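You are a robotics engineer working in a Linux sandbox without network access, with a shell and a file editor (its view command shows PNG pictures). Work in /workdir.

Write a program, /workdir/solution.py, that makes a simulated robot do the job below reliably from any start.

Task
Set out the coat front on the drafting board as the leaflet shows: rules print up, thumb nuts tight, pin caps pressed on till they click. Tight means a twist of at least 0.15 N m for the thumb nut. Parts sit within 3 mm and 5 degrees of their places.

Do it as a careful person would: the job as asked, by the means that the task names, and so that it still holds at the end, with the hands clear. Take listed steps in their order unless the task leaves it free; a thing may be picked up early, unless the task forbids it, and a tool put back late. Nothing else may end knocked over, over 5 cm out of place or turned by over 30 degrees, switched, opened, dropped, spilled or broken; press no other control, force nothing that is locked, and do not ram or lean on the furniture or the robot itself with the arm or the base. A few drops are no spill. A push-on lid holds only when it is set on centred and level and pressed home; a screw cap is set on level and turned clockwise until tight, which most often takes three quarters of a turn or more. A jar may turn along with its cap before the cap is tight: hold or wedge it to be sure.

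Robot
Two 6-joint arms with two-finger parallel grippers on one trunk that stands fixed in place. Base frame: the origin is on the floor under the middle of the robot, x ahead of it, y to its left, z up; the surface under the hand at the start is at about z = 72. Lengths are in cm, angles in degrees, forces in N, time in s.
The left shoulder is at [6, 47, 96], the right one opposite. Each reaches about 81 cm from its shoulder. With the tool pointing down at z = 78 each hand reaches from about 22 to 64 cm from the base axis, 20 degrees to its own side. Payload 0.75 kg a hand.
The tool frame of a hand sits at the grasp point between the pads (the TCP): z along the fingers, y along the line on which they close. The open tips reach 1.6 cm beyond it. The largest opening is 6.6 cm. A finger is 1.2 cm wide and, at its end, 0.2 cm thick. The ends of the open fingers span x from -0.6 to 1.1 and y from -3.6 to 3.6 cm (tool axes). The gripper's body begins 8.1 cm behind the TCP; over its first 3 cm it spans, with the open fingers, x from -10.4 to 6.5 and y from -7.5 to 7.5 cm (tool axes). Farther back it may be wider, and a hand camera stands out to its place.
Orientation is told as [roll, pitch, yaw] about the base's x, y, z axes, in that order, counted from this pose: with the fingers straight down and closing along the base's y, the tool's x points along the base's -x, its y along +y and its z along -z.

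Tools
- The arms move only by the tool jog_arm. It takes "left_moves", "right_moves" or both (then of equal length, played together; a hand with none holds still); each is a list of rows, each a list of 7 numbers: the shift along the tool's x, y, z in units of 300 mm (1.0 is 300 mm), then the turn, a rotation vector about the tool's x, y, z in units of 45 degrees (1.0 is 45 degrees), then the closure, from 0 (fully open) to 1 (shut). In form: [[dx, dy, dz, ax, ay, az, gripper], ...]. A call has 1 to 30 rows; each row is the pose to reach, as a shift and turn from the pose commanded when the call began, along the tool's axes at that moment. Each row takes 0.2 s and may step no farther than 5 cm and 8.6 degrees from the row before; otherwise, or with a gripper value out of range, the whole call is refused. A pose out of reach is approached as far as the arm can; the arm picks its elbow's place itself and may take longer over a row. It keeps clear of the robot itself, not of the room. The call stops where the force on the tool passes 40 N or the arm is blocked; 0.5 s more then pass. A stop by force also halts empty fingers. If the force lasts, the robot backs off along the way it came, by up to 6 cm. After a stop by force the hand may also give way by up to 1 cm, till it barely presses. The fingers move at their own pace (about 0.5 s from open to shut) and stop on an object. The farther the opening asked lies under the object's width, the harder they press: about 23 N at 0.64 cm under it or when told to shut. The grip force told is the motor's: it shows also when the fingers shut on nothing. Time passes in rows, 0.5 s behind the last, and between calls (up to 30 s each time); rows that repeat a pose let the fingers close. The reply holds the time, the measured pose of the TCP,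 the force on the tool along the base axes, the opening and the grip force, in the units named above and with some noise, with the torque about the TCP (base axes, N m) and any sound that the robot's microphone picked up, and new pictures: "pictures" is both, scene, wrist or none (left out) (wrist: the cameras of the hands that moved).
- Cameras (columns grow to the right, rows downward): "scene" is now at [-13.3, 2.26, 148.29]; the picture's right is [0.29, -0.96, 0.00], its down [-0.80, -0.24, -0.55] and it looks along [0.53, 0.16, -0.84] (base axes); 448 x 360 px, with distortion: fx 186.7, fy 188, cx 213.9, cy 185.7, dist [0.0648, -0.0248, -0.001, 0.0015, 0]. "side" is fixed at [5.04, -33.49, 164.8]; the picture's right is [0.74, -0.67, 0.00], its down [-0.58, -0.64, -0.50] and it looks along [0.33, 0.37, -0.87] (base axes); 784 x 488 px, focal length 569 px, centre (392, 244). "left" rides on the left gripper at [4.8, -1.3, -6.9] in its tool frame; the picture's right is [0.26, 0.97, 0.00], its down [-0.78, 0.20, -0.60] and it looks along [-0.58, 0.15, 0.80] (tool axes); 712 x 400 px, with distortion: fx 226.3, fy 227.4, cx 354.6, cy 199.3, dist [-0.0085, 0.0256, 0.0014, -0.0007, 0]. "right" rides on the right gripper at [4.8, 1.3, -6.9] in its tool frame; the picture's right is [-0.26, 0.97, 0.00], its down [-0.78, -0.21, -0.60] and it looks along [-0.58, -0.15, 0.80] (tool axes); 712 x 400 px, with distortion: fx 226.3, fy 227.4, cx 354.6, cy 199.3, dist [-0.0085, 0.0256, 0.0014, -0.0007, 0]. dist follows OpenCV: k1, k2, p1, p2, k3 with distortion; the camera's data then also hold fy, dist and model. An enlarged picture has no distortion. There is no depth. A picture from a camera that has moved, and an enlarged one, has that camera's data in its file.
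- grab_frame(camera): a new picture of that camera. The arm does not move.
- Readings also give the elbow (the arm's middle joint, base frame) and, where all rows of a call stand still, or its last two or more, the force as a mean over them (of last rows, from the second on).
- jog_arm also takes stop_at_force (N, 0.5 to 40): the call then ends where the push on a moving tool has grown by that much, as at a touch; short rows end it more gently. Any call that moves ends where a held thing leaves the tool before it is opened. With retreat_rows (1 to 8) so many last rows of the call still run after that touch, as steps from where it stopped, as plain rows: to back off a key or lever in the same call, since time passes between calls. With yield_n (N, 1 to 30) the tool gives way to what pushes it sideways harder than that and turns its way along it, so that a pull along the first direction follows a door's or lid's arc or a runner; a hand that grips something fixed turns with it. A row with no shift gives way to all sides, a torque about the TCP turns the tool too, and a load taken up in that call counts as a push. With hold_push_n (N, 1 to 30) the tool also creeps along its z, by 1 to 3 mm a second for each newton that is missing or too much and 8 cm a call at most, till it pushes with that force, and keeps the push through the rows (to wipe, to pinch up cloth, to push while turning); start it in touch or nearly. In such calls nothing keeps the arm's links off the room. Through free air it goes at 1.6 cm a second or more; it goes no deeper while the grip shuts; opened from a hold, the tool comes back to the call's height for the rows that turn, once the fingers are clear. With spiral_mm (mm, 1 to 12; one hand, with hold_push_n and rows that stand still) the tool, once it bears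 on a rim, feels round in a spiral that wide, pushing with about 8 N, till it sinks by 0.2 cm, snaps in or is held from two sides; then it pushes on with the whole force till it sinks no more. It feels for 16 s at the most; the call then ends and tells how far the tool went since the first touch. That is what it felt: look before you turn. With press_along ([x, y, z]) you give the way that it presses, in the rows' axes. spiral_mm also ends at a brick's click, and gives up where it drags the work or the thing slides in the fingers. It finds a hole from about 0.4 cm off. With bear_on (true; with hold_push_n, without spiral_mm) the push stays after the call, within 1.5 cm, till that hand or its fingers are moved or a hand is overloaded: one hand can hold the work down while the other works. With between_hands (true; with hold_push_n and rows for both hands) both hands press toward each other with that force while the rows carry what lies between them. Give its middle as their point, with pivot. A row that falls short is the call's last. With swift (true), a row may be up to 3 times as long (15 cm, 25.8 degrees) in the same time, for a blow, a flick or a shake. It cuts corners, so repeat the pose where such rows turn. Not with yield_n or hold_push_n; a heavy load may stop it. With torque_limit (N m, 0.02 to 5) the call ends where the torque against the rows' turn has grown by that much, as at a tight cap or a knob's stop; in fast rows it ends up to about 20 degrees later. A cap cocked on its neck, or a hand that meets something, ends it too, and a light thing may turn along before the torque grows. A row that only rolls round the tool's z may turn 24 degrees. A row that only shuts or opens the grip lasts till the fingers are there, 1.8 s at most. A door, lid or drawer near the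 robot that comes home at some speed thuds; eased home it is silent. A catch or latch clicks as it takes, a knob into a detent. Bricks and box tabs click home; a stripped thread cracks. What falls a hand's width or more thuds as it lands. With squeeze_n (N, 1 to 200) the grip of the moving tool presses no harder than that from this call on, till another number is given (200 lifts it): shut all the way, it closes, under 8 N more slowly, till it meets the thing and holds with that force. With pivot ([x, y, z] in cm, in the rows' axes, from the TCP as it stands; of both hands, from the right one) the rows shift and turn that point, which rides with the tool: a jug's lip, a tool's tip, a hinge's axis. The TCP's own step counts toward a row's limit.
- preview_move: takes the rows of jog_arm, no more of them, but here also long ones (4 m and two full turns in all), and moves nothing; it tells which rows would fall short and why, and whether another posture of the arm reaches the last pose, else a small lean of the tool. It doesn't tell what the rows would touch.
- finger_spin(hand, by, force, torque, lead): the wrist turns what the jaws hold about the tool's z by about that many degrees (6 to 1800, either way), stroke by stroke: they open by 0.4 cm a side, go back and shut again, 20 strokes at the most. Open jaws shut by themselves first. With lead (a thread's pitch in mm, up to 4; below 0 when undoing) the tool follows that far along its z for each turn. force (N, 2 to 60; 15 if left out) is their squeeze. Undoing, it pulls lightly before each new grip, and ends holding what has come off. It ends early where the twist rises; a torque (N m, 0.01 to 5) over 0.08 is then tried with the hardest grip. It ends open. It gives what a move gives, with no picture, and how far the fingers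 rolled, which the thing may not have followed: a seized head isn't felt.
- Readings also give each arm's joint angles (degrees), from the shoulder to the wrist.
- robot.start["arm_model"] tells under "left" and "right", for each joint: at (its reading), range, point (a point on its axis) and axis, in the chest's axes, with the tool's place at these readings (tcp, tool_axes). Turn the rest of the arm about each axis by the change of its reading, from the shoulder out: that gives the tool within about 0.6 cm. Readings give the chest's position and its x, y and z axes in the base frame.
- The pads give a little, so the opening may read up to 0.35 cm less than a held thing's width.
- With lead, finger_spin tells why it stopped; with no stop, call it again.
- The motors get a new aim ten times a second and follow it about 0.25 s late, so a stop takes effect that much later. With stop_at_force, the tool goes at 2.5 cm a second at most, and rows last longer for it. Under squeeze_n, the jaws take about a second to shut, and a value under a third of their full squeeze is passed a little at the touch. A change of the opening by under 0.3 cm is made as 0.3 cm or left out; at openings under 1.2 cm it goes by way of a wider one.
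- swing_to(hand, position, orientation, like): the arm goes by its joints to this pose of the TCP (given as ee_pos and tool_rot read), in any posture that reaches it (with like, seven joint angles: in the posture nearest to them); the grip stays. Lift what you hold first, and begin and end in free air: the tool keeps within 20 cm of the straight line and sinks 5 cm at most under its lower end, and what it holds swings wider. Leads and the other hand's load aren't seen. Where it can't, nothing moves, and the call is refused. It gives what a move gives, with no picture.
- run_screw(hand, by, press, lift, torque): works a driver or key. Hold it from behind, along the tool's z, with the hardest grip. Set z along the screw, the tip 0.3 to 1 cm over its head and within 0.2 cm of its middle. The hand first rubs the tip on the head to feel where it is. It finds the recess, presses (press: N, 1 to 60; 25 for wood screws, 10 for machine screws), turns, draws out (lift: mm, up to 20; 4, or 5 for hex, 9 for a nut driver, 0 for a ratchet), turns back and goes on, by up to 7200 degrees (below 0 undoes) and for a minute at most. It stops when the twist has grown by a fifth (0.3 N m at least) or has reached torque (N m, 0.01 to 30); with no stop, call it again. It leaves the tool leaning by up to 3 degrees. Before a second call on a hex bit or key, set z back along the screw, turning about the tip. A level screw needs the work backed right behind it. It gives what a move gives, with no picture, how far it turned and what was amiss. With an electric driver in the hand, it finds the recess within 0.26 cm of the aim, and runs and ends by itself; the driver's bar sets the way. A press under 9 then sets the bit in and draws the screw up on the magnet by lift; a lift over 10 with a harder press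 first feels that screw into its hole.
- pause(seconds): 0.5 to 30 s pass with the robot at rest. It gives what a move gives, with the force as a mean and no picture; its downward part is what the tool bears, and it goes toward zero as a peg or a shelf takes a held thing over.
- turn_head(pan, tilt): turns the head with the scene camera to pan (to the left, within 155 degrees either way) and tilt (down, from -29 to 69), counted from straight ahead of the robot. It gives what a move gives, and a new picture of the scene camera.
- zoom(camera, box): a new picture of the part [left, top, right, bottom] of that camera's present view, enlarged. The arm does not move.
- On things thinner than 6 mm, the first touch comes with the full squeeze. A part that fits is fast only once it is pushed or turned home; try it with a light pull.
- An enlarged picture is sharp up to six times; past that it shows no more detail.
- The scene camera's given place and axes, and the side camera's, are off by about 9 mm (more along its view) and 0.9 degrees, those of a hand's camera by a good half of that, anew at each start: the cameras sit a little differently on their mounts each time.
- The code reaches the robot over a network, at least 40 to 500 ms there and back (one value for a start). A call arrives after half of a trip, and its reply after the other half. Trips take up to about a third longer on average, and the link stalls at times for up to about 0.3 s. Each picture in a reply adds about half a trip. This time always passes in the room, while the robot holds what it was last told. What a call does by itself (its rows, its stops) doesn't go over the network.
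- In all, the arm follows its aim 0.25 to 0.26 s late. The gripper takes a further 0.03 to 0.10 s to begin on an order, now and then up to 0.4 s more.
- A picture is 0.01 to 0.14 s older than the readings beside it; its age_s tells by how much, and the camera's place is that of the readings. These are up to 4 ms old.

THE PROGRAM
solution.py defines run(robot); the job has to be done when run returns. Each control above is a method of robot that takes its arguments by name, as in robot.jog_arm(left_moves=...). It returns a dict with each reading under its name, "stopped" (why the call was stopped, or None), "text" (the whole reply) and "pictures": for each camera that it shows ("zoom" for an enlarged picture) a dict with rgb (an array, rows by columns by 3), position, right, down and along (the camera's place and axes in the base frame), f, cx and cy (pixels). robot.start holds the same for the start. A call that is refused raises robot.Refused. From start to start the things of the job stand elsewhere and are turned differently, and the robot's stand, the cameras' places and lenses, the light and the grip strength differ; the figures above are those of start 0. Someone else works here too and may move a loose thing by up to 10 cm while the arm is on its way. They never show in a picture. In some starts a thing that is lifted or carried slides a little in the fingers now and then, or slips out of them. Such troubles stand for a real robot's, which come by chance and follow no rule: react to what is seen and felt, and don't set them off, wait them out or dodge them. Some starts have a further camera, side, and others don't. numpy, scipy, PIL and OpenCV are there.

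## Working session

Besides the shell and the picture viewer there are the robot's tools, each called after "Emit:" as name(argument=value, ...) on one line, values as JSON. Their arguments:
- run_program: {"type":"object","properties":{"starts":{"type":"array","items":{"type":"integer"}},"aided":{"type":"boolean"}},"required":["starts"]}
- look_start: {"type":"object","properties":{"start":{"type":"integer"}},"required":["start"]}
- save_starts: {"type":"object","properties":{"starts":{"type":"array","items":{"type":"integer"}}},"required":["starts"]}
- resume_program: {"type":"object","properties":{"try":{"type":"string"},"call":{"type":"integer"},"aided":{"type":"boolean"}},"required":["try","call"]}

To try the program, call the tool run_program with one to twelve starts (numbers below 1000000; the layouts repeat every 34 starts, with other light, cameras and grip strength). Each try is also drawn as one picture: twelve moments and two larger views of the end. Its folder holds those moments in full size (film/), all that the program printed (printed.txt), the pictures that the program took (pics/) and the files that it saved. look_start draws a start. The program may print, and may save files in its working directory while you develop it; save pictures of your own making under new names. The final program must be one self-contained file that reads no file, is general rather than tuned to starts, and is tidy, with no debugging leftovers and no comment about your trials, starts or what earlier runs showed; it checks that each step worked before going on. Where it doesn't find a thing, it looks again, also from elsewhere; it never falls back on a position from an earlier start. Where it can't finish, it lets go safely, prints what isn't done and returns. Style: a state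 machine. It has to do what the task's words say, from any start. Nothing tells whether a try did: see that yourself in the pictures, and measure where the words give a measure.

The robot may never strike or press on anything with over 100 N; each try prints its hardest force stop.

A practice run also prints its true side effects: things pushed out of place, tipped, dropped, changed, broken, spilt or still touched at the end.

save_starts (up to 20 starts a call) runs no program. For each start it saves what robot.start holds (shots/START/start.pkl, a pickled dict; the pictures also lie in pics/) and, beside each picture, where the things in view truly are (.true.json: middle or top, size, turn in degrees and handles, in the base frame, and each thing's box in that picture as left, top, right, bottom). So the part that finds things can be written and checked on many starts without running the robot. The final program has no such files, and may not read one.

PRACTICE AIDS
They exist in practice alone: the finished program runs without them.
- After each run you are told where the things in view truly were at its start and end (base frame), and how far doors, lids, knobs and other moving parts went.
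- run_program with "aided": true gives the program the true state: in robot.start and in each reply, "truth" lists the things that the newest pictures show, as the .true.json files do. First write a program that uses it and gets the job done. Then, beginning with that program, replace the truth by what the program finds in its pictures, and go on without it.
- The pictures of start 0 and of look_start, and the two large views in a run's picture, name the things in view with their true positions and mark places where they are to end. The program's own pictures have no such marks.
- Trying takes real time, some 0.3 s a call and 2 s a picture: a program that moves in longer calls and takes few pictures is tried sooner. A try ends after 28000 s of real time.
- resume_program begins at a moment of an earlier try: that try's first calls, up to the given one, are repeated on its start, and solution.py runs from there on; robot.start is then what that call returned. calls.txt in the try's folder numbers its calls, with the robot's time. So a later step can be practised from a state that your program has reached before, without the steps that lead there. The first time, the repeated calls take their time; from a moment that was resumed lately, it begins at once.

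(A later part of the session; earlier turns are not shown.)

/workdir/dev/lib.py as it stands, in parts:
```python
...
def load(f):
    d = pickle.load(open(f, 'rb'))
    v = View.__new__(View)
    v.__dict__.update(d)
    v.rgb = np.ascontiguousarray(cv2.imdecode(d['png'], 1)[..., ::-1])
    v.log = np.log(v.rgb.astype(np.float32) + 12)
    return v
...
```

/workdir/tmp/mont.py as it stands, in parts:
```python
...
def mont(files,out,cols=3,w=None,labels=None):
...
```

```bash
cd /workdir && cat src/20_view.py src/30_board.py
```

```text
# ----------------------------------------------------------------------------
# Pictures, and fitting a model's edges to them
# ----------------------------------------------------------------------------

class View:
    """A picture with its camera's pose; for a hand camera also the hand's."""

    def __init__(self, picture):
        self.rgb = np.ascontiguousarray(picture['rgb'])
        self.focal = np.array([picture['f'], picture.get('fy', picture['f'])])
        self.centre = np.array([picture['cx'], picture['cy']]) - 0.5
        self.dist = np.array(picture.get('dist', np.zeros(5)), float)
        u, _, vt = np.linalg.svd(np.array([picture[k] for k in ('right', 'down', 'along')], float).T)
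        self.told = self.camera = pose(u @ vt, picture['position'])
        self.tool = self.opening = self.q = None
        self.log = np.log(self.rgb.astype(np.float32) + 12)

    def project(self, points):
        P = apply(inv(self.camera), points)
        depth = np.maximum(P[..., 2], 0.01)
        x, y, k = P[..., 0] / depth, P[..., 1] / depth, self.dist
        r = np.minimum(x * x + y * y, 4)
        gain = 1 + r * (k[0] + r * k[1])
        bend = (x * x + y * y) < 4
        return np.stack([x * gain + bend * (2 * k[2] * x * y + k[3] * (r + 2 * x * x)),
                         y * gain + bend * (k[2] * (r + 2 * y * y) + 2 * k[3] * x * y)], -1) * self.focal + self.centre

    def behind_fingers(self, points, margin):
        tool = inv(self.tool)
        start, eye = apply(tool, points), apply(tool, self.camera[:3, 3])
        depth = np.linspace(TIP, eye[2] + 0.3, 28)
        share = (depth - start[:, 2:]) / (eye[2] - start[:, 2:])
        x, y = (np.abs(start[:, k:k + 1] + share * (eye[k] - start[:, k:k + 1])) for k in (0, 1))
        half, inner, outer = finger_section(depth)
        y = y - self.opening / 2
        return ((share > 0) & (x < half + margin) & (y > inner - margin) & (y < outer + margin)).any(1)

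    def shows(self, points, margin=0.15):
        """Which points lie inside the picture, and not behind this hand's own fingers."""
        u = self.project(points)
        seen = ((u > 3) & (u < np.array(self.rgb.shape[1::-1]) - 4)).all(-1)
        if self.tool is not None and seen.any():
            seen[seen] = ~self.behind_fingers(np.asarray(points)[seen], margin)
        return seen

    def sample(self, image, pixels):
        pixels = np.clip(pixels, -9, 9999).astype(np.float32)
        return cv2.remap(image, pixels[..., 0], pixels[..., 1], cv2.INTER_LINEAR, borderMode=cv2.BORDER_REPLICATE)

    def plan(self, image, centre, half, scale):
        """The level square around centre seen from above (rows along x), and its points."""
        steps = np.arange(-round(half * scale), round(half * scale) + 1) / scale
        points = grid(steps, steps, [0]).reshape(len(steps), len(steps), 3) + centre
        return self.sample(image, self.project(points)), points


class Fit:
    """A pose fitted to a picture, with its information matrix and the share of edges that agree."""

    def __init__(self, T, information=np.zeros((6, 6)), seen=0, agreeing=0):
        self.T, self.information, self.seen, self.agreeing = T, information, seen, agreeing
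        self.share = agreeing / max(seen, 1)


def fit_edges(view, model, T, prior, reaches, anchor=None):
    """Moves the pose T until the model's edges lie on the picture's.

    The model gives edge points with their direction and outward normal, and scores the
    profiles across them. prior ties the pose to anchor; reaches are search widths in pixels.
    """
    anchor = T if anchor is None else anchor
    for reach in reaches:
        points, along, outward, kinds = model.edges(view, T)
        if len(points) < 6:
            return Fit(T)
        world = apply(T, points)
        pixels = view.project(world)
        slope = np.stack([view.project(world + 1e-3 * e) - pixels for e in np.eye(3)], -1) * 1e3
        tangent = np.einsum('nij,nj->ni', slope, along @ T[:3, :3].T)
        tangent /= np.linalg.norm(tangent, axis=1, keepdims=True) + 1e-9
        normal = tangent[:, ::-1] * [-1, 1]
        scale = np.einsum('ni,nij,nj->n', normal, slope, outward @ T[:3, :3].T)
        normal *= np.where(scale < 0, -1, 1)[:, None]
        offsets = np.arange(-reach - 6, reach + 6.1, 0.5)
        line = pixels[:, None] + normal[:, None] * offsets[:, None]
        profiles = sum(view.sample(model.image(view), line + side * tangent[:, None]) for side in (-1, 0, 1)) / 3
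        score, strength = model.score(profiles, np.arange(12, len(offsets) - 12), kinds, np.abs(scale))
        before, at, after = score[:, :-2], score[:, 1:-1], score[:, 2:]
        peaks = np.where((at >= before) & (at > after), strength[:, 1:-1], 0)
        places = offsets[13:-13] + 0.25 * np.clip((after - before) / np.maximum(2 * at - before - after, 1e-6), -1, 1)
        gradient = np.einsum('ni,nij->nj', normal, slope)
        spread, rows = max(0.3 * reach, 0.8), np.arange(len(points))
        for _ in range(4):
            world = apply(T, points)
            now = ((view.project(world) - pixels) * normal).sum(1)
            votes = peaks * np.exp(-0.5 * ((places - now[:, None]) / spread) ** 2)
            best = votes.argmax(1)
            miss, vote = places[rows, best] - now, votes[rows, best]
            weight = vote / (vote + 0.15) / (spread ** 2 + miss ** 2)
            J = np.c_[gradient, np.cross(world - T[:3, 3], gradient)]
            information = J.T @ (J * weight[:, None])
            T = nudged(T, np.linalg.solve(information + prior, J.T @ (weight * miss) + prior @ twist_between(T, anchor)))
    view.marks = getattr(view, 'marks', []) + [(view.project(apply(T, points)), (vote > 0.1) & (np.abs(miss) < 1.1))]  #D
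    return Fit(T, information, len(points), int(((vote > 0.1) & (np.abs(miss) < 1.1)).sum()))


def polyline(corners, step, closed=False):
    """Evenly spaced points along a plane polyline with their direction and right-hand normal."""
    corners = np.array(corners, float)
    pieces = []
    for a, b in zip(corners, np.roll(corners, -1, 0)[:None if closed else -1]):
        length = np.linalg.norm(b - a)
        count = max(1, round(length / step))
        d = (b - a) / length
        xy = a + (np.arange(count)[:, None] + 0.5) / count * (b - a)
        pieces.append(np.c_[xy, np.tile([0, d[0], d[1], 0, d[1], -d[0], 0], (count, 1))])
    return np.vstack(pieces)


def circle(centre, radius, count, start=0.0, sweep=2 * np.pi):
    angles = start + sweep * np.arange(count) / count
    return np.array(centre) + radius * np.c_[np.cos(angles), np.sin(angles)]


def rectangle(centre, length, width):
    return np.array(centre) + np.array([[1, 1], [-1, 1], [-1, -1], [1, -1]]) * [length / 2, width / 2]


# ----------------------------------------------------------------------------
# The drafting board. Its frame: middle of the top face, x toward TOP, y toward the labels
# ----------------------------------------------------------------------------

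TABLE_Z, BOARD_Z = 72.0, 74.0
BOARD_SIZE = (34.0, 24.0)
TOP, CHEST, WAIST, POCKET, SIDE, FRONT = 13.5, 2.1, -7.1, -12.5, 6.5, -6.5
PINS = {(TOP, SIDE): 2.3, (TOP, -0.4): 2.3, (TOP, FRONT): 1.8, (CHEST, SIDE): 2.3, (CHEST, FRONT): 1.8,
        (WAIST, SIDE): 1.8, (WAIST, FRONT): 2.3, (POCKET, SIDE): 1.8, (POCKET, FRONT): 1.8}
STUDS = [pin for pin in PINS if pin[0] in (TOP, POCKET) and pin[1] in (SIDE, FRONT)]
BUTTONHOLES = [(-2.5, -9.8), (-8.8, -9.8)]
PRINTED = ([[(x, -8.5), (x, 9.0)] for x in (TOP, CHEST, WAIST, POCKET)]
           + [[(-16.0, y), (15.5, y)] for y in (SIDE, FRONT)] + [[(WAIST, FRONT), (TOP, -0.4)]])
LABELS = [rectangle((x, 10.4), 4.4, 1.8) for x in (CHEST, WAIST)]


class Board:
    """The board's printed lines and outline as an edge model."""
    LINE, RIM, PATCH = range(3)

    def __init__(self):
        self.T = None
        self.covers = []
        groups = ([(polyline(line, 0.4), self.LINE) for line in PRINTED]
                  + [(polyline(rectangle((0, 0), *BOARD_SIZE), 0.6, True), self.RIM)]
                  + [(polyline(label, 0.4, True), self.PATCH) for label in LABELS[1:]]
                  + [(polyline(circle(hole, 0.45, 10), 1, True), self.PATCH) for hole in BUTTONHOLES])
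        samples = np.vstack([group for group, _ in groups])
        kinds = np.concatenate([np.full(len(group), kind) for group, kind in groups])
        free = np.linalg.norm(samples[:, None, :2] - np.array(list(PINS)), axis=2).min(1) > 0.9
        self.samples, self.kinds = samples[free], kinds[free]

    def image(self, view):
        return view.log[..., 0]

    def edges(self, view, T):
        points = self.samples[:, :3]
        keep = view.shows(apply(T, points), 0.3)
        if self.covers and keep.any():
            hidden = np.zeros(view.rgb.shape[:2], np.uint8)
            for shape, where in self.covers:
                shape.paint(hidden, view, where)
            u = view.project(apply(T, points[keep])).astype(int)
            keep[keep] = cv2.dilate(hidden, np.ones((9, 9)))[u[:, 1], u[:, 0]] == 0
        return points[keep], self.samples[keep, 3:6], self.samples[keep, 6:], self.kinds[keep]

    def score(self, profiles, at, kinds, scale):
        rows = np.arange(len(profiles))[:, None]
        smooth, total = cv2.blur(profiles, (3, 1)), np.cumsum(profiles, 1)
        wide = np.clip(np.round(0.16 * scale + 3), 3, 10).astype(int)[:, None]
        core = np.maximum(wide // 2 - 1, 1)
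        middle = (total[rows, at + core] - total[rows, at - core - 1]) / (2 * core + 1)
        left, right = smooth[rows, at - wide], smooth[rows, at + wide]
        line = (left + right) / 2 - middle - 0.3 * np.abs(left - right)
        level = np.exp(smooth)
        step = (level[:, at - 2] - level[:, at + 2]) / np.maximum(level[:, at - 6], level[:, at + 6])
        score = np.choose(kinds[:, None], [line, step, -step])
        return score, np.clip((score - 0.05) / 0.2, 0, 1)

    def guesses(self, view, centre, half):
        """Poses of the board in the square around centre, by matching its drawing; best first."""
        scale = 3
        plan, points = view.plan(cv2.GaussianBlur(self.image(view), (0, 0), 0.7), centre, half, scale)
        plan = np.clip(cv2.GaussianBlur(plan - cv2.medianBlur(plan, 5), (0, 0), 1), -0.1, 0.02)
        ink = self.samples[self.kinds == self.LINE, :2]
        found, size = [], 19 * scale
        for yaw in np.arange(0, 360, 3) * DEG:
            drawing = np.zeros((2 * size + 1, 2 * size + 1), np.float32)
            spots = np.round(ink @ rot(2, yaw)[:2, :2].T * scale).astype(int) + size
            drawing[spots[:, 0], spots[:, 1]] = -1
            match = cv2.matchTemplate(plan, cv2.GaussianBlur(drawing, (0, 0), 1), cv2.TM_CCOEFF_NORMED)
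            row, column = np.unravel_index(match.argmax(), match.shape)
            found.append((match.max(), flat(*points[row + size, column + size], yaw)))
        return [T for _, T in sorted(found, key=lambda entry: -entry[0])]
```

```bash
cd /workdir && cat src/40_arm.py src/45_setup.py src/debug.py dev/x_survey.py
```

```text
# ----------------------------------------------------------------------------
# One arm: calibration against the board, and motion that allows for joint friction
# ----------------------------------------------------------------------------

FULL_OPENING = 6.6
WRIST_SPAN = 60.2


class Calibration:
    """Joint offsets, camera mount and base offset of one arm, from its pictures of the board."""
    SPREAD = np.r_[np.full(6, 2.5 * DEG), np.full(3, 0.5), np.full(3, 0.6 * DEG),
                   1.5, 1.5, 1.0, 0.4 * DEG, 0.4 * DEG, 2 * DEG]
    MISFIT = np.linalg.inv(stiffness(0.04, 0.1))

    def __init__(self, shoulder):
        self.shoulder = shoulder
        self.x = np.zeros(18)
        self.sightings = []
        self.local = None

    def base(self):
        return nudged(flat(*self.shoulder), self.x[12:]) @ flat(*-self.shoulder)

    def modelled(self, q):
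        return self.base() @ forward(self.shoulder, q + self.x[:6])[0]

    def leftover(self, T):
        """What the last picture showed beyond the model; it fades with the distance from there."""
        if self.local is None:
            return np.zeros(6)
        where, twist = self.local
        apart = twist_between(where, T)
        return twist * np.exp(-(apart[:3] @ apart[:3]) / 12 ** 2 - (apart[3:] @ apart[3:]) / 0.5 ** 2)

    def tool(self, q):
        T = self.modelled(q)
        return nudged(T, self.leftover(T))

    def joints(self, T, bend=1.0):
        """The joint readings at which the tool truly has the pose T."""
        plain = inv(self.base()) @ nudged(T, -self.leftover(T))
        return inverse(self.shoulder, plain, bend)[0] - self.x[:6]

    def camera(self, tool, mount):
        return tool @ mount @ nudged(np.eye(4), self.x[6:12])

    def compare(self, sighting, board):
        """How far a sighting puts the board off, the derivative of that, and its uncertainty."""
        q, mount, seen, covariance = sighting
        base, origin = self.base(), board[:3, 3]
        tool, points, axes = forward(self.shoulder, q + self.x[:6])
        tool, points, axes = base @ tool, apply(base, points), axes @ base[:3, :3].T
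        camera = self.camera(tool, mount)
        J = np.hstack([np.vstack([np.cross(axes, origin - points).T, axes.T]),
                       twists_about(camera[:3, 3], camera[:3, :3], origin),
                       twists_about(self.shoulder, np.eye(3), origin)])
        lever = twists_about(tool[:3, 3], np.eye(3), origin)
        weight = np.linalg.inv(covariance + lever @ self.MISFIT @ lever.T)
        return twist_between(camera @ seen, board), J, weight, lever

    def learn(self, view, fit, board):
        covariance = np.linalg.inv(fit.information + stiffness(20, 60))
        sighting = (view.q, view.mount, inv(view.camera) @ fit.T, covariance)
        self.sightings = self.sightings[:14] + self.sightings[14:][-40:] + [sighting]
        for _ in range(3 if len(self.sightings) < 14 else 1):
            A, b = np.diag(self.SPREAD ** -2), -self.x / self.SPREAD ** 2
            for each in self.sightings:
                miss, J, weight, _ = self.compare(each, board)
                trust = 1 if len(self.sightings) < 4 else 1 / (1 + miss @ weight @ miss / 30)
                A += trust * J.T @ weight @ J
                b += trust * J.T @ weight @ miss
            self.x = self.x + np.linalg.solve(A, b)
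        miss, _, weight, lever = self.compare(sighting, board)
        self.local = self.modelled(view.q), self.MISFIT @ lever.T @ weight @ miss


class Slack:
    """How far each joint's command must lead it: its sag under gravity, and friction against its motion."""

    def __init__(self):
        self.x = np.array([[0, 0, -1.3, 0.3], [0, -1.2, -1.3, 0.7], [0, -0.3, 0, 0.45],
                           [0, 0, 0, 0.15], [0, -0.3, 0, 0.15], [0, 0, 0, 0.25]])[:, [0, 1, 3]] * DEG
        self.P = np.tile(np.diag(np.array([0.05, 0.3, 0.15]) * DEG) ** 2, (6, 1, 1))

    def terms(self, shoulder, q, sense):
        tool, points, axes = forward(shoulder, q)
        masses = [(points[2], 1.0, 2), (points[3], 1.0, 3), ((points[3] + tool[:3, 3]) / 2, 1.6, 5)]
        load = sum(weight * (np.arange(6) < carried_by) * np.einsum('ij,ij->i', axes, np.cross(at - points, -UP))
                   for at, weight, carried_by in masses)
        return np.c_[np.ones(6), load / [1, 150, 60, 16, 16, 1], sense]

    def lead(self, terms):
        return (self.x * terms).sum(1)

    def learn(self, terms, lead, joints):
        for j in np.flatnonzero(joints):
            self.P[j, 0, 0] += (0.05 * DEG) ** 2
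            spread = self.P[j] @ terms[j]
            gain = spread / (terms[j] @ spread + (0.1 * DEG) ** 2)
            self.x[j] += gain * (lead[j] - self.x[j] @ terms[j])
            self.P[j] -= np.outer(gain, spread)

    def forget(self):
        self.x[:, 0] = 0
        self.P[:, 0, :] = self.P[:, :, 0] = 0
        self.P[:, 0, 0] = (self.x[:, 2] + 0.1 * DEG) ** 2


class Arm:
    """Moves one hand to true poses, and takes pictures with it."""

    def __init__(self, robot, name, board):
        self.robot, self.name, self.board = robot, name, board
        self.side = 1 if name == 'left' else -1
        self.shoulder = np.array([6.0, 47.0 * self.side, 96.0])
        self.calibration, self.slack = Calibration(self.shoulder), Slack()
        self.closure = 0.0
        self.read(robot.start)
        self.lose_command()

    def read(self, reply):
        self.reply = reply
        roll, pitch, yaw = np.array(reply[self.name + '_tool_rot']) * DEG
        self.told = pose(rot(2, yaw) @ rot(1, pitch) @ rot(0, roll) @ DOWNWARD, reply[self.name + '_ee_pos'])
        q = np.array(reply[self.name + '_joint angles'])[[0, 1, 3, 4, 5, 6]] * DEG
        q[[0, 3, 5]] *= -self.side
        exact = inverse(self.shoulder, self.told, np.copysign(1, q[4]))[0]
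        self.q = exact if np.abs(exact - q).max() < 0.6 * DEG else q
        self.opening = reply[self.name + '_opening']
        self.force = np.array(reply[self.name + '_contact_force'])

    def call(self, control, **arguments):
        self.read(getattr(self.robot, control)(**arguments))
        return self.reply

    def lose_command(self):
        """After the robot has set the command itself, it is estimated anew from the readings."""
        self.slack.forget()
        self.command = self.q + self.slack.lead(self.slack.terms(self.shoulder, self.q, np.zeros(6)))

    @property
    def tool(self):
        return self.calibration.tool(self.q)

    def set_opening(self, opening):
        self.closure = float(np.clip(1 - opening / FULL_OPENING, 0, 1))

    def play(self, commands, **options):
        """Sends joint commands as rows of jog_arm; False if the call was cut short."""
        while len(commands):
            start = inv(forward(self.shoulder, self.command)[0])
            steps = [start @ forward(self.shoulder, q)[0] for q in commands[:30]]
            rows = [np.r_[T[:3, 3] / 30, rotvec(T[:3, :3]) / (45 * DEG), self.closure].tolist() for T in steps]
            reply = self.call('jog_arm', **{self.name + '_moves': rows}, **options)
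            self.command, commands = commands[:30][-1], commands[30:]
            if reply['stopped'] or 'fell short' in reply['text'] or 'hold_push_n' in options:
                self.lose_command()
                return False
        return True

    def route(self, start, goal, pace):
        """Joint angles along a straight line of the TCP, one for each row, easing out at the end."""
        A, B = forward(self.shoulder, start)[0], forward(self.shoulder, goal)[0]
        way = twist_between(A, B)
        length = max(np.linalg.norm(way[:3]) / pace, np.linalg.norm(way[3:]) / (6.5 * DEG),
                     np.abs(goal - start)[[0, 3, 4, 5]].sum() / (7.5 * DEG))
        if length <= 0.35:
            return [goal]
        count = int(np.ceil(length + 1.2))
        steps = np.minimum(1, np.minimum(np.arange(count) * 0.5 + 0.6, np.arange(count)[::-1] * 0.5 + 0.25))
        path = []
        for share in np.cumsum(steps)[:-1] / steps.sum():
            between = start + share * (goal - start)
            T = forward(self.shoulder, between)[0]
            T[:3, 3] = A[:3, 3] + share * way[:3]
            wrist = T[:3, 3] - HAND * T[:3, 2] - self.shoulder
            T[:3, 3] -= wrist * max(0, 1 - WRIST_SPAN / np.linalg.norm(wrist))
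            q = inverse(self.shoulder, T, np.copysign(1, between[4]))[0]
            path.append(between + wrap(q - between))
        return path + [goal]

    def move(self, *goals, pace=4.0, touching=False, dwell=0, **options):
        """Goes through the true tool poses given; pace is in cm for each row."""
        path, before = [self.q], self.q
        for goal in goals:
            target = self.calibration.joints(goal)
            target[2] = max(target[2], 20 * DEG)
            path += self.route(path[-1], target, pace)
        lead, moved, commands = self.command - self.q, np.zeros(6, bool), []
        for previous, q in zip(path, path[1:]):
            moving = np.abs(q - previous) > 0.025 * DEG
            terms = self.slack.terms(self.shoulder, q, np.sign(q - previous))
            lead = np.where(moving, self.slack.lead(terms), lead)
            moved = moving
            commands.append(q + lead)
        whole = self.play(self.within_limits(commands) + commands[-1:] * dwell, **options)
        if whole and not touching:
            self.slack.learn(terms, self.command - self.q, moved)
        trace_move(self, before, path[-1], terms, moved, whole and not touching)  #D
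        return whole

    def within_limits(self, commands):
        """Splits steps that are too long for one row."""
        result = [self.command]
        for q in commands:
            start = result[-1]
            way = twist_between(forward(self.shoulder, start)[0], forward(self.shoulder, q)[0])
            count = int(max(np.linalg.norm(way[:3]) / 4.7, np.linalg.norm(way[3:]) / (8 * DEG))) + 1
            result += [start + (q - start) * (k + 1) / count for k in range(count)]
        return result[1:]

    def settle(self, goal, cm=0.08, degrees=0.6, tries=6):
        """Corrects the pose until the readings agree with the goal."""
        for _ in range(tries):
            miss = twist_between(self.tool, goal)
            if np.linalg.norm(miss[:3]) < cm and np.linalg.norm(miss[3:]) < degrees * DEG:
                return True
            self.move(goal, pace=1.0)
        return False

    def wait(self, rows=1, **options):
        return self.play([self.command] * rows, **options)

    def swing(self, T):
        """Goes by the joints to a pose as the robot reads it; this also makes the command known."""
        R = T[:3, :3] @ DOWNWARD
        angles = np.array([np.arctan2(R[2, 1], R[2, 2]), -np.arcsin(R[2, 0]), np.arctan2(R[1, 0], R[0, 0])])
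        q = inverse(self.shoulder, T)[0]
        like = np.insert(q * [-self.side, 1, 1, -self.side, 1, -self.side], 2, 0)
        self.call('swing_to', hand=self.name, position=T[:3, 3].tolist(),
                  orientation=(angles / DEG).tolist(), like=(like / DEG).tolist())
        self.command = q

    def place_view(self, view):
        view.tool = self.calibration.tool(view.q)
        view.camera = self.calibration.camera(view.tool, view.mount)

    def snapshot(self):
        """The hand camera's view, from the last reply if that has one."""
        if self.name not in self.reply.get('pictures', {}):
            self.wait(pictures='wrist')
        view = View(self.reply.pop('pictures')[self.name])
        view.q, view.opening = self.q, self.opening
        view.mount = inv(forward(self.shoulder, self.q)[0]) @ view.told
        self.place_view(view)
        return view

    def look(self):
        """A view whose camera pose is corrected by the board, if enough of that is in sight."""
        view = self.snapshot()
        fit = fit_edges(view, self.board, self.board.T, stiffness(0.5, 1.0), (6, 3, 2))
        if fit.agreeing > 40 and fit.share > 0.55:
            self.calibration.learn(view, fit, self.board.T)
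            self.place_view(view)
        view.board_fit = fit  #D
        return view


def comfortable(q, span, longest=59.5):
    """Whether postures keep away from the joints' ends and from the singular ones."""
    return ((span < longest) & (np.abs(q[..., 0]) < 150 * DEG) & (q[..., 1] > -70 * DEG) & (q[..., 1] < 68.5 * DEG)
            & (q[..., 2] < 160 * DEG) & (np.abs(q[..., 3]) < 120 * DEG) & (q[..., 4] > 14 * DEG)
            & (q[..., 4] < 120 * DEG) & (np.abs(q[..., 5]) < 168 * DEG))


def poses(R, p):
    T = np.zeros(np.broadcast_shapes(R.shape[:-2], p.shape[:-1]) + (4, 4))
    T[..., :3, :3], T[..., :3, 3], T[..., 3, 3] = R, p, 1
    return T


def carry(T, points):
    """The points under each of many poses."""
    return points @ np.swapaxes(T[..., :3, :3], -1, -2) + T[..., None, :3, 3]


def find_board(robot, board):
    """Finds the board with the head camera; the world frame is then tied to this pose."""
    for pan, tilt in ((10, 52), (-20, 50), (35, 50), (5, 38)):
        wide = View(robot.turn_head(pan=pan, tilt=tilt)['pictures']['scene'])
        size = np.array(wide.rgb.shape[1::-1])
        for y in (14, -14, 42):
            centre = np.array([46.0, y, BOARD_Z])
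            corner = np.clip(wide.project(centre) - size / 5, 0, size * 0.6)
            box = np.r_[corner, corner + size * 0.4].astype(int).tolist()
            view = View(robot.zoom(camera='scene', box=box)['pictures']['zoom'])
            for guess in board.guesses(view, centre, 42)[:4]:
                fit = fit_edges(view, board, guess, stiffness(1, 1), (8, 4, 2))
                keep(view, 'scene'); log('board', fit.seen, fit.agreeing, fit.T[:3, 3], heading(fit.T[:2, 0]) / DEG)  #D
                if fit.agreeing > 230 and fit.share > 0.55:
                    board.T = flat(*fit.T[:2, 3], BOARD_Z, heading(fit.T[:2, 0]))
                    return True
    return False


def viewpoints(arm, mount, count):
    """Widely differing, safe tool poses from which the hand camera sees the board."""
    random, board, n = np.random.default_rng(0), arm.board.T, 6000
    ys = sorted([board[1, 3] - 6 * arm.side, 46 * arm.side if arm.side > 0 else -30])
    places = random.uniform([26, ys[0], 82], [board[0, 3] + 4, ys[1], 102], (n, 3))
    angles = random.uniform([-180, -20, -20], [180, 45, 20], (n, 3)) * DEG
    T = poses(tool_down(angles[:, 0], angles[:, 1]) @ rot(0, angles[:, 2]), places)
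    q, span = inverse(arm.shoulder, T)
    good = comfortable(q, span, 57.5) & (np.abs(q[:, 3]) < 60 * DEG) & (q[:, 4] > 25 * DEG)
    T, q = T[good], q[good]
    body = carry(T, gripper_points(FULL_OPENING)[::2])
    rear = (board[:2, :2] @ rectangle((0, 0), *BOARD_SIZE).T)[0].max() + board[0, 3]
    good = ((body[..., 2] > 81) & (body[..., 0] < rear - 2) & ((body[..., 0] > 23) | (body[..., 2] > 90))).all(1)
    marks = apply(board, grid(np.linspace(-15, 15, 5), np.linspace(-10, 10, 4), [0]))
    cameras = T @ mount
    seen = np.einsum('nji,nmj->nmi', cameras[:, :3, :3], marks - cameras[:, None, :3, 3])
    x, y = (seen[..., k] / np.maximum(seen[..., 2], 0.01) for k in (0, 1))
    in_sight = ((np.abs(x) < 1.25) & (y > -0.83) & ((y < -0.1) | ((np.abs(x) < 0.35) & (y < 0.6)))).mean(1)
    sight_line = cameras[:, :3, 3] - board[:3, 3]
    distance = np.linalg.norm(sight_line, axis=1)
    good &= (in_sight > 0.65) & (sight_line[:, 2] > 0.55 * distance) & (distance < 46)
    T, q = T[good], q[good] * [2, 2, 1.5, 1, 1, 0.6]
    chosen = [np.argmin((distance - 30 * in_sight)[good])]
    while len(chosen) < min(count, len(T)):
        chosen.append(np.linalg.norm(q[:, None] - q[chosen], axis=2).min(1).argmax())
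    tour = chosen[:1]
    while len(tour) < len(chosen):
        tour.append(min(set(chosen) - set(tour), key=lambda k: np.abs(q[k] - q[tour[-1]]).max()))
    return T[tour]


def calibrate(arm):
    """Shows the board to the hand camera from many postures; False if too few views fit."""
    random = np.random.default_rng(0)
    for T in viewpoints(arm, arm.snapshot().mount, 14):
        arm.move(T, pictures='wrist')
        view = arm.snapshot()
        doubt = 1 / (1 + len(arm.calibration.sightings))
        for attempt in range(25):
            jolt = np.zeros(6) if attempt == 0 else random.normal(size=6) * [2, 2, 1, 0.03, 0.03, 0.05] * doubt ** 0.5
            reaches = (28, 14, 7, 3, 2) if doubt > 0.2 or attempt else (10, 5, 3, 2)
            fit = fit_edges(view, arm.board, nudged(arm.board.T, jolt), stiffness(1, 2), reaches)
            if fit.agreeing > 120 and fit.share > 0.7:
                arm.calibration.learn(view, fit, arm.board.T)
                break
        view.marks = view.marks[-1:]; n = keep(view, 'cal_' + arm.name); log(n, arm.name, 'cal', attempt, fit.seen, fit.agreeing, tw(twist_between(arm.board.T, fit.T)), arm.q / DEG, arm.reply['time'])  #D
    log(arm.name, 'x', arm.calibration.x[:6] / DEG, tw(arm.calibration.x[6:12]), tw(arm.calibration.x[12:]), '\n', arm.slack.x.T / DEG)  #D
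    return len(arm.calibration.sightings) >= 7

import pickle, time, os, traceback
np.set_printoptions(precision=2, suppress=True, linewidth=200)
_OUT = open('out.txt', 'a') if not os.environ.get('OFFLINE') else None
_MOVES = []
_N = [0]
def log(*a):
    print(*a, file=_OUT, flush=True)
def tw(d): return np.r_[d[:3] * 10, d[3:] / DEG]
def trace_move(arm, before, goal, terms, moved, free):
    _MOVES.append((arm.name, before, goal, arm.q, arm.command, terms, moved, free, arm.reply['time'], arm.force, arm.slack.x.copy()))
def dump(name, obj):
    pickle.dump(obj, open(name, 'wb'))
def keep(view, tag, **extra):
    _N[0] += 1
    os.makedirs('v', exist_ok=True)
    d = {k: v for k, v in view.__dict__.items() if k in ('focal', 'centre', 'dist', 'told', 'camera', 'tool', 'opening', 'q', 'mount', 'marks')}
    d['png'] = cv2.imencode('.png', view.rgb[..., ::-1])[1]
    d.update(extra)
    dump('v/%04d_%s.pkl' % (_N[0], tag), d)
    return _N[0]
def load(f):
    d = pickle.load(open(f, 'rb'))
    v = View.__new__(View)
    v.__dict__.update(d)
    v.rgb = np.ascontiguousarray(cv2.imdecode(d['png'], 1)[..., ::-1])
    v.log = np.log(v.rgb.astype(np.float32) + 12)
    return v
def drawn(v, z=1):
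    im = cv2.resize(v.rgb[..., ::-1], None, fx=z, fy=z, interpolation=cv2.INTER_CUBIC)
    for u, ok in getattr(v, 'marks', []):
        for a, g in zip(u, ok):
            a = np.clip((a + .5) * z - .5, -50, 5000)
            cv2.circle(im, (int(round(a[0] * 16)), int(round(a[1] * 16))), 14, (255, 255, 0) if g else (0, 0, 255), -1, cv2.LINE_AA, 4)
    return im
def true_things(robot, board):
    st = robot.start['truth'] + robot.grab_frame(camera='scene')['truth']
    seen = {}
    for t in st: seen[(t['name'], tuple(np.round(t['centre'])))] = t
    b = [t for t in seen.values() if t['name'] == 'drafting board'][0]
    E = board.T @ inv(flat(*b['centre'][:2], BOARD_Z, b['yaw'] * DEG))
    return [(t['name'], E @ flat(*t['centre'], t['yaw'] * DEG), t['tilt']) for t in seen.values()]

def run(robot):
    board = Board()
    arms = {n: Arm(robot, n, board) for n in ('left', 'right')}
    L, R = arms['left'], arms['right']
    park = {a.name: pose(tool_down(0), (30, 50 * a.side, 100)) for a in arms.values()}
    for a in arms.values(): a.swing(park[a.name])
    assert find_board(robot, board)
    things = true_things(robot, board)
    at = {n: T[:3, 3] for n, T, _ in things}
    for a in (R, L):
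        a.read(robot.pause(seconds=.5))
        calibrate(a)
        bx = board.T[0, 3]
        if a is R:
            cx, cy = at['chest line rule'][:2]
            spots = [(cx - 19, cy - 2, 92, 0, 0), (cx - 4, cy - 3, 92, 0, 0), (cx - 11, cy - 4, 80, 0, 0), (cx - 2, cy + 3, 81, 0, 15), (cx - 1, cy - 9, 83, 0, 0)]
            spots += [(T[0, 3] + 2, T[1, 3], 80, yaw, 0) for n, T, _ in things if n == 'button peg' for yaw in (10, 100)]
        else:
            cx, cy = at['lapel rule'][:2]
            spots = [(cx - 3, cy + 2, 94, 0, 0), (cx, cy + 8, 81, 0, 0), (cx, cy - 3, 81, 0, 0), (bx - 3, 20, 82, -30, 0)]
        for x, y, z, yaw, tilt in spots:
            G = pose(tool_down(yaw * DEG, tilt * DEG), (max(x, 29), y, z))
            a.move(G, pictures='wrist')
            v = a.look()
            n = keep(v, 'survey_' + a.name, things=things, board=board.T)
            log(n, 'fit', v.board_fit.seen, v.board_fit.agreeing, tw(twist_between(board.T, v.board_fit.T)), a.reply['time'])
        a.move(raised(a.tool, 8), park[a.name])
    dump('moves.pkl', _MOVES); dump('cal.pkl', (board.T, things, {n: a.calibration.__dict__ for n, a in arms.items()}))
```

```bash
cd /workdir && ls runs/013_start2/v runs/013_start3/v | head -100; cat tmp/lay.py tmp/mont.py; ls tmp | head -100; cat start0/pics/000_scene.true.json 2>/dev/null | head -50; ls start0/pics
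```

```text
runs/013_start2/v:
0001_scene.pkl
0002_cal_right.pkl
0003_cal_right.pkl
0004_cal_right.pkl
0005_cal_right.pkl
0006_cal_right.pkl
0007_cal_right.pkl
0008_cal_right.pkl
0009_cal_right.pkl
0010_cal_right.pkl
0011_cal_right.pkl
0012_cal_right.pkl
0013_cal_right.pkl
0014_cal_right.pkl
0015_cal_right.pkl
0016_survey_right.pkl
0017_survey_right.pkl
0018_survey_right.pkl
0019_survey_right.pkl
0020_survey_right.pkl
0021_survey_right.pkl
0022_survey_right.pkl
0023_survey_right.pkl
0024_survey_right.pkl
0025_cal_left.pkl
0026_cal_left.pkl
0027_cal_left.pkl
0028_cal_left.pkl
0029_cal_left.pkl
0030_cal_left.pkl
0031_cal_left.pkl
0032_cal_left.pkl
0033_cal_left.pkl
0034_cal_left.pkl
0035_cal_left.pkl
0036_cal_left.pkl
0037_cal_left.pkl
0038_cal_left.pkl
0039_survey_left.pkl
0040_survey_left.pkl
0041_survey_left.pkl
0042_survey_left.pkl

runs/013_start3/v:
0001_scene.pkl
0002_cal_right.pkl
0003_cal_right.pkl
0004_cal_right.pkl
0005_cal_right.pkl
0006_cal_right.pkl
0007_cal_right.pkl
0008_cal_right.pkl
0009_cal_right.pkl
0010_cal_right.pkl
0011_cal_right.pkl
0012_cal_right.pkl
0013_cal_right.pkl
0014_cal_right.pkl
0015_cal_right.pkl
0016_survey_right.pkl
0017_survey_right.pkl
0018_survey_right.pkl
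0019_survey_right.pkl
0020_survey_right.pkl
0021_survey_right.pkl
0022_survey_right.pkl
0023_survey_right.pkl
0024_survey_right.pkl
0025_cal_left.pkl
0026_cal_left.pkl
0027_cal_left.pkl
0028_cal_left.pkl
0029_cal_left.pkl
0030_cal_left.pkl
0031_cal_left.pkl
0032_cal_left.pkl
0033_cal_left.pkl
0034_cal_left.pkl
0035_cal_left.pkl
0036_cal_left.pkl
0037_cal_left.pkl
0038_cal_left.pkl
0039_survey_left.pkl
0040_survey_left.pkl
0041_survey_left.pkl
0042_survey_left.pkl
import json,glob,numpy as np
def layout(s):
    seen={}
    for f in sorted(glob.glob(f'/workdir/shots/{s}/pics/*.true.json')):
        for t in json.load(open(f))['things']: seen[(t['name'],tuple(t['centre']))]=t
    return list(seen.values())
def need(p,side,z=77,lim=59.):
    d=np.hypot(p[0]-6,p[1]-47*side)
    for th in range(0,91):
        t=np.radians(th)
        if np.hypot(d-20*np.sin(t),z+20*np.cos(t)-96)<=lim: return th
    return 99
if __name__=='__main__':
  P=[(x,y) for x in (13.5,2.1,-7.1,-12.5) for y in (6.5,-6.5)]+[(13.5,-.4),(-2.5,-9.8),(-8.8,-9.8)]
  print('        topS*  topF*  chS    chF    waS    waF    poS*   poF*   topM   peg1   peg2')
  for s in range(34):
    b=[t for t in layout(s) if t['name']=='drafting board'][0]
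    a=np.radians(b['yaw']);R=np.array([[np.cos(a),-np.sin(a)],[np.sin(a),np.cos(a)]])
    W=np.array(P)@R.T+b['centre'][:2]
    print('%2d %4d'%(s,b['yaw']),' '.join('%2d/%2d '%(need(w,1),need(w,-1)) for w in W),' max',max(min(need(w,1),need(w,-1)) for w in W))
import sys,cv2,numpy as np
def mont(files,out,cols=3,w=None,labels=None):
    ims=[cv2.imread(f) if isinstance(f,str) else f for f in files]
    if w: ims=[cv2.resize(i,(w,int(i.shape[0]*w/i.shape[1])),interpolation=cv2.INTER_AREA if i.shape[1]>w else cv2.INTER_CUBIC) for i in ims]
    H=max(i.shape[0] for i in ims);W=max(i.shape[1] for i in ims)
    rows=(len(ims)+cols-1)//cols
    M=np.zeros((rows*H,cols*W,3),np.uint8)
    for k,i in enumerate(ims):
        i=i.copy()
        if labels: cv2.putText(i,str(labels[k]),(4,16),0,0.55,(0,0,0),3);cv2.putText(i,str(labels[k]),(4,16),0,0.55,(0,255,255),1)
        M[k//cols*H:k//cols*H+i.shape[0],k%cols*W:k%cols*W+i.shape[1]]=i
    cv2.imwrite(out,M)
if __name__=='__main__':
    out=sys.argv[1];cols=int(sys.argv[2]);w=int(sys.argv[3]);fs=sys.argv[4:]
    mont(fs,out,cols,w or None,[f[-28:] for f in fs])
007_start0.pkl
007_start7.pkl
a.py
board_rect.png
col.pkl
lay.py
left_rect.png
m1.png
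m2.png
mont.py
mosaic11.png
poly.npy
r2.py
rect.py
right_rect.png
truth.py
000_left.json
000_left.png
000_right.json
000_right.png
000_scene.json
000_scene.png
000_side.json
000_side.png
```

View /workdir/start0/pics/000_side.png

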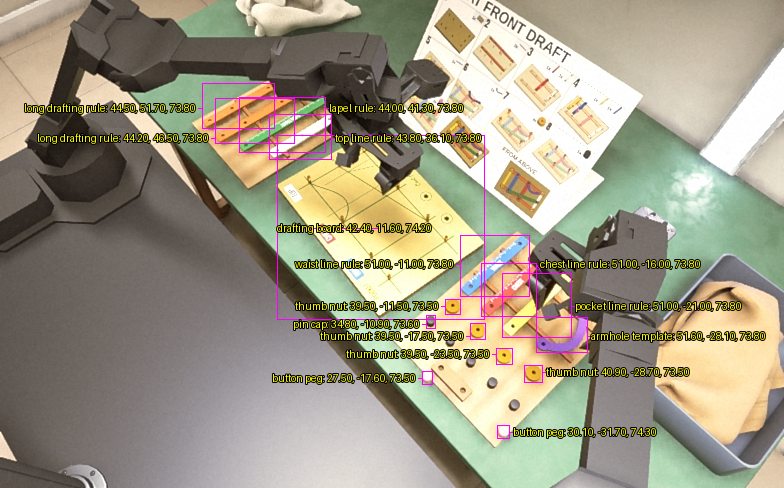

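```bash
cd /workdir && cat > tmp/v1.py <<'E'
import sys,glob,os
os.environ['OFFLINE']='1'
sys.path[:0]=['dev','tmp']
from lib import *
from mont import mont
s=sys.argv[1]
fs=sorted(glob.glob(f'runs/013_start{s}/v/*survey*'))
mont([load(f).rgb[...,::-1].copy() for f in fs[:4]+fs[5:7]+fs[9:11]],'tmp/m1.png',2,None,[f[-22:] for f in fs[:4]+fs[5:7]+fs[9:11]])
E
python3 tmp/v1.py 2
```

```text
(no output)
```

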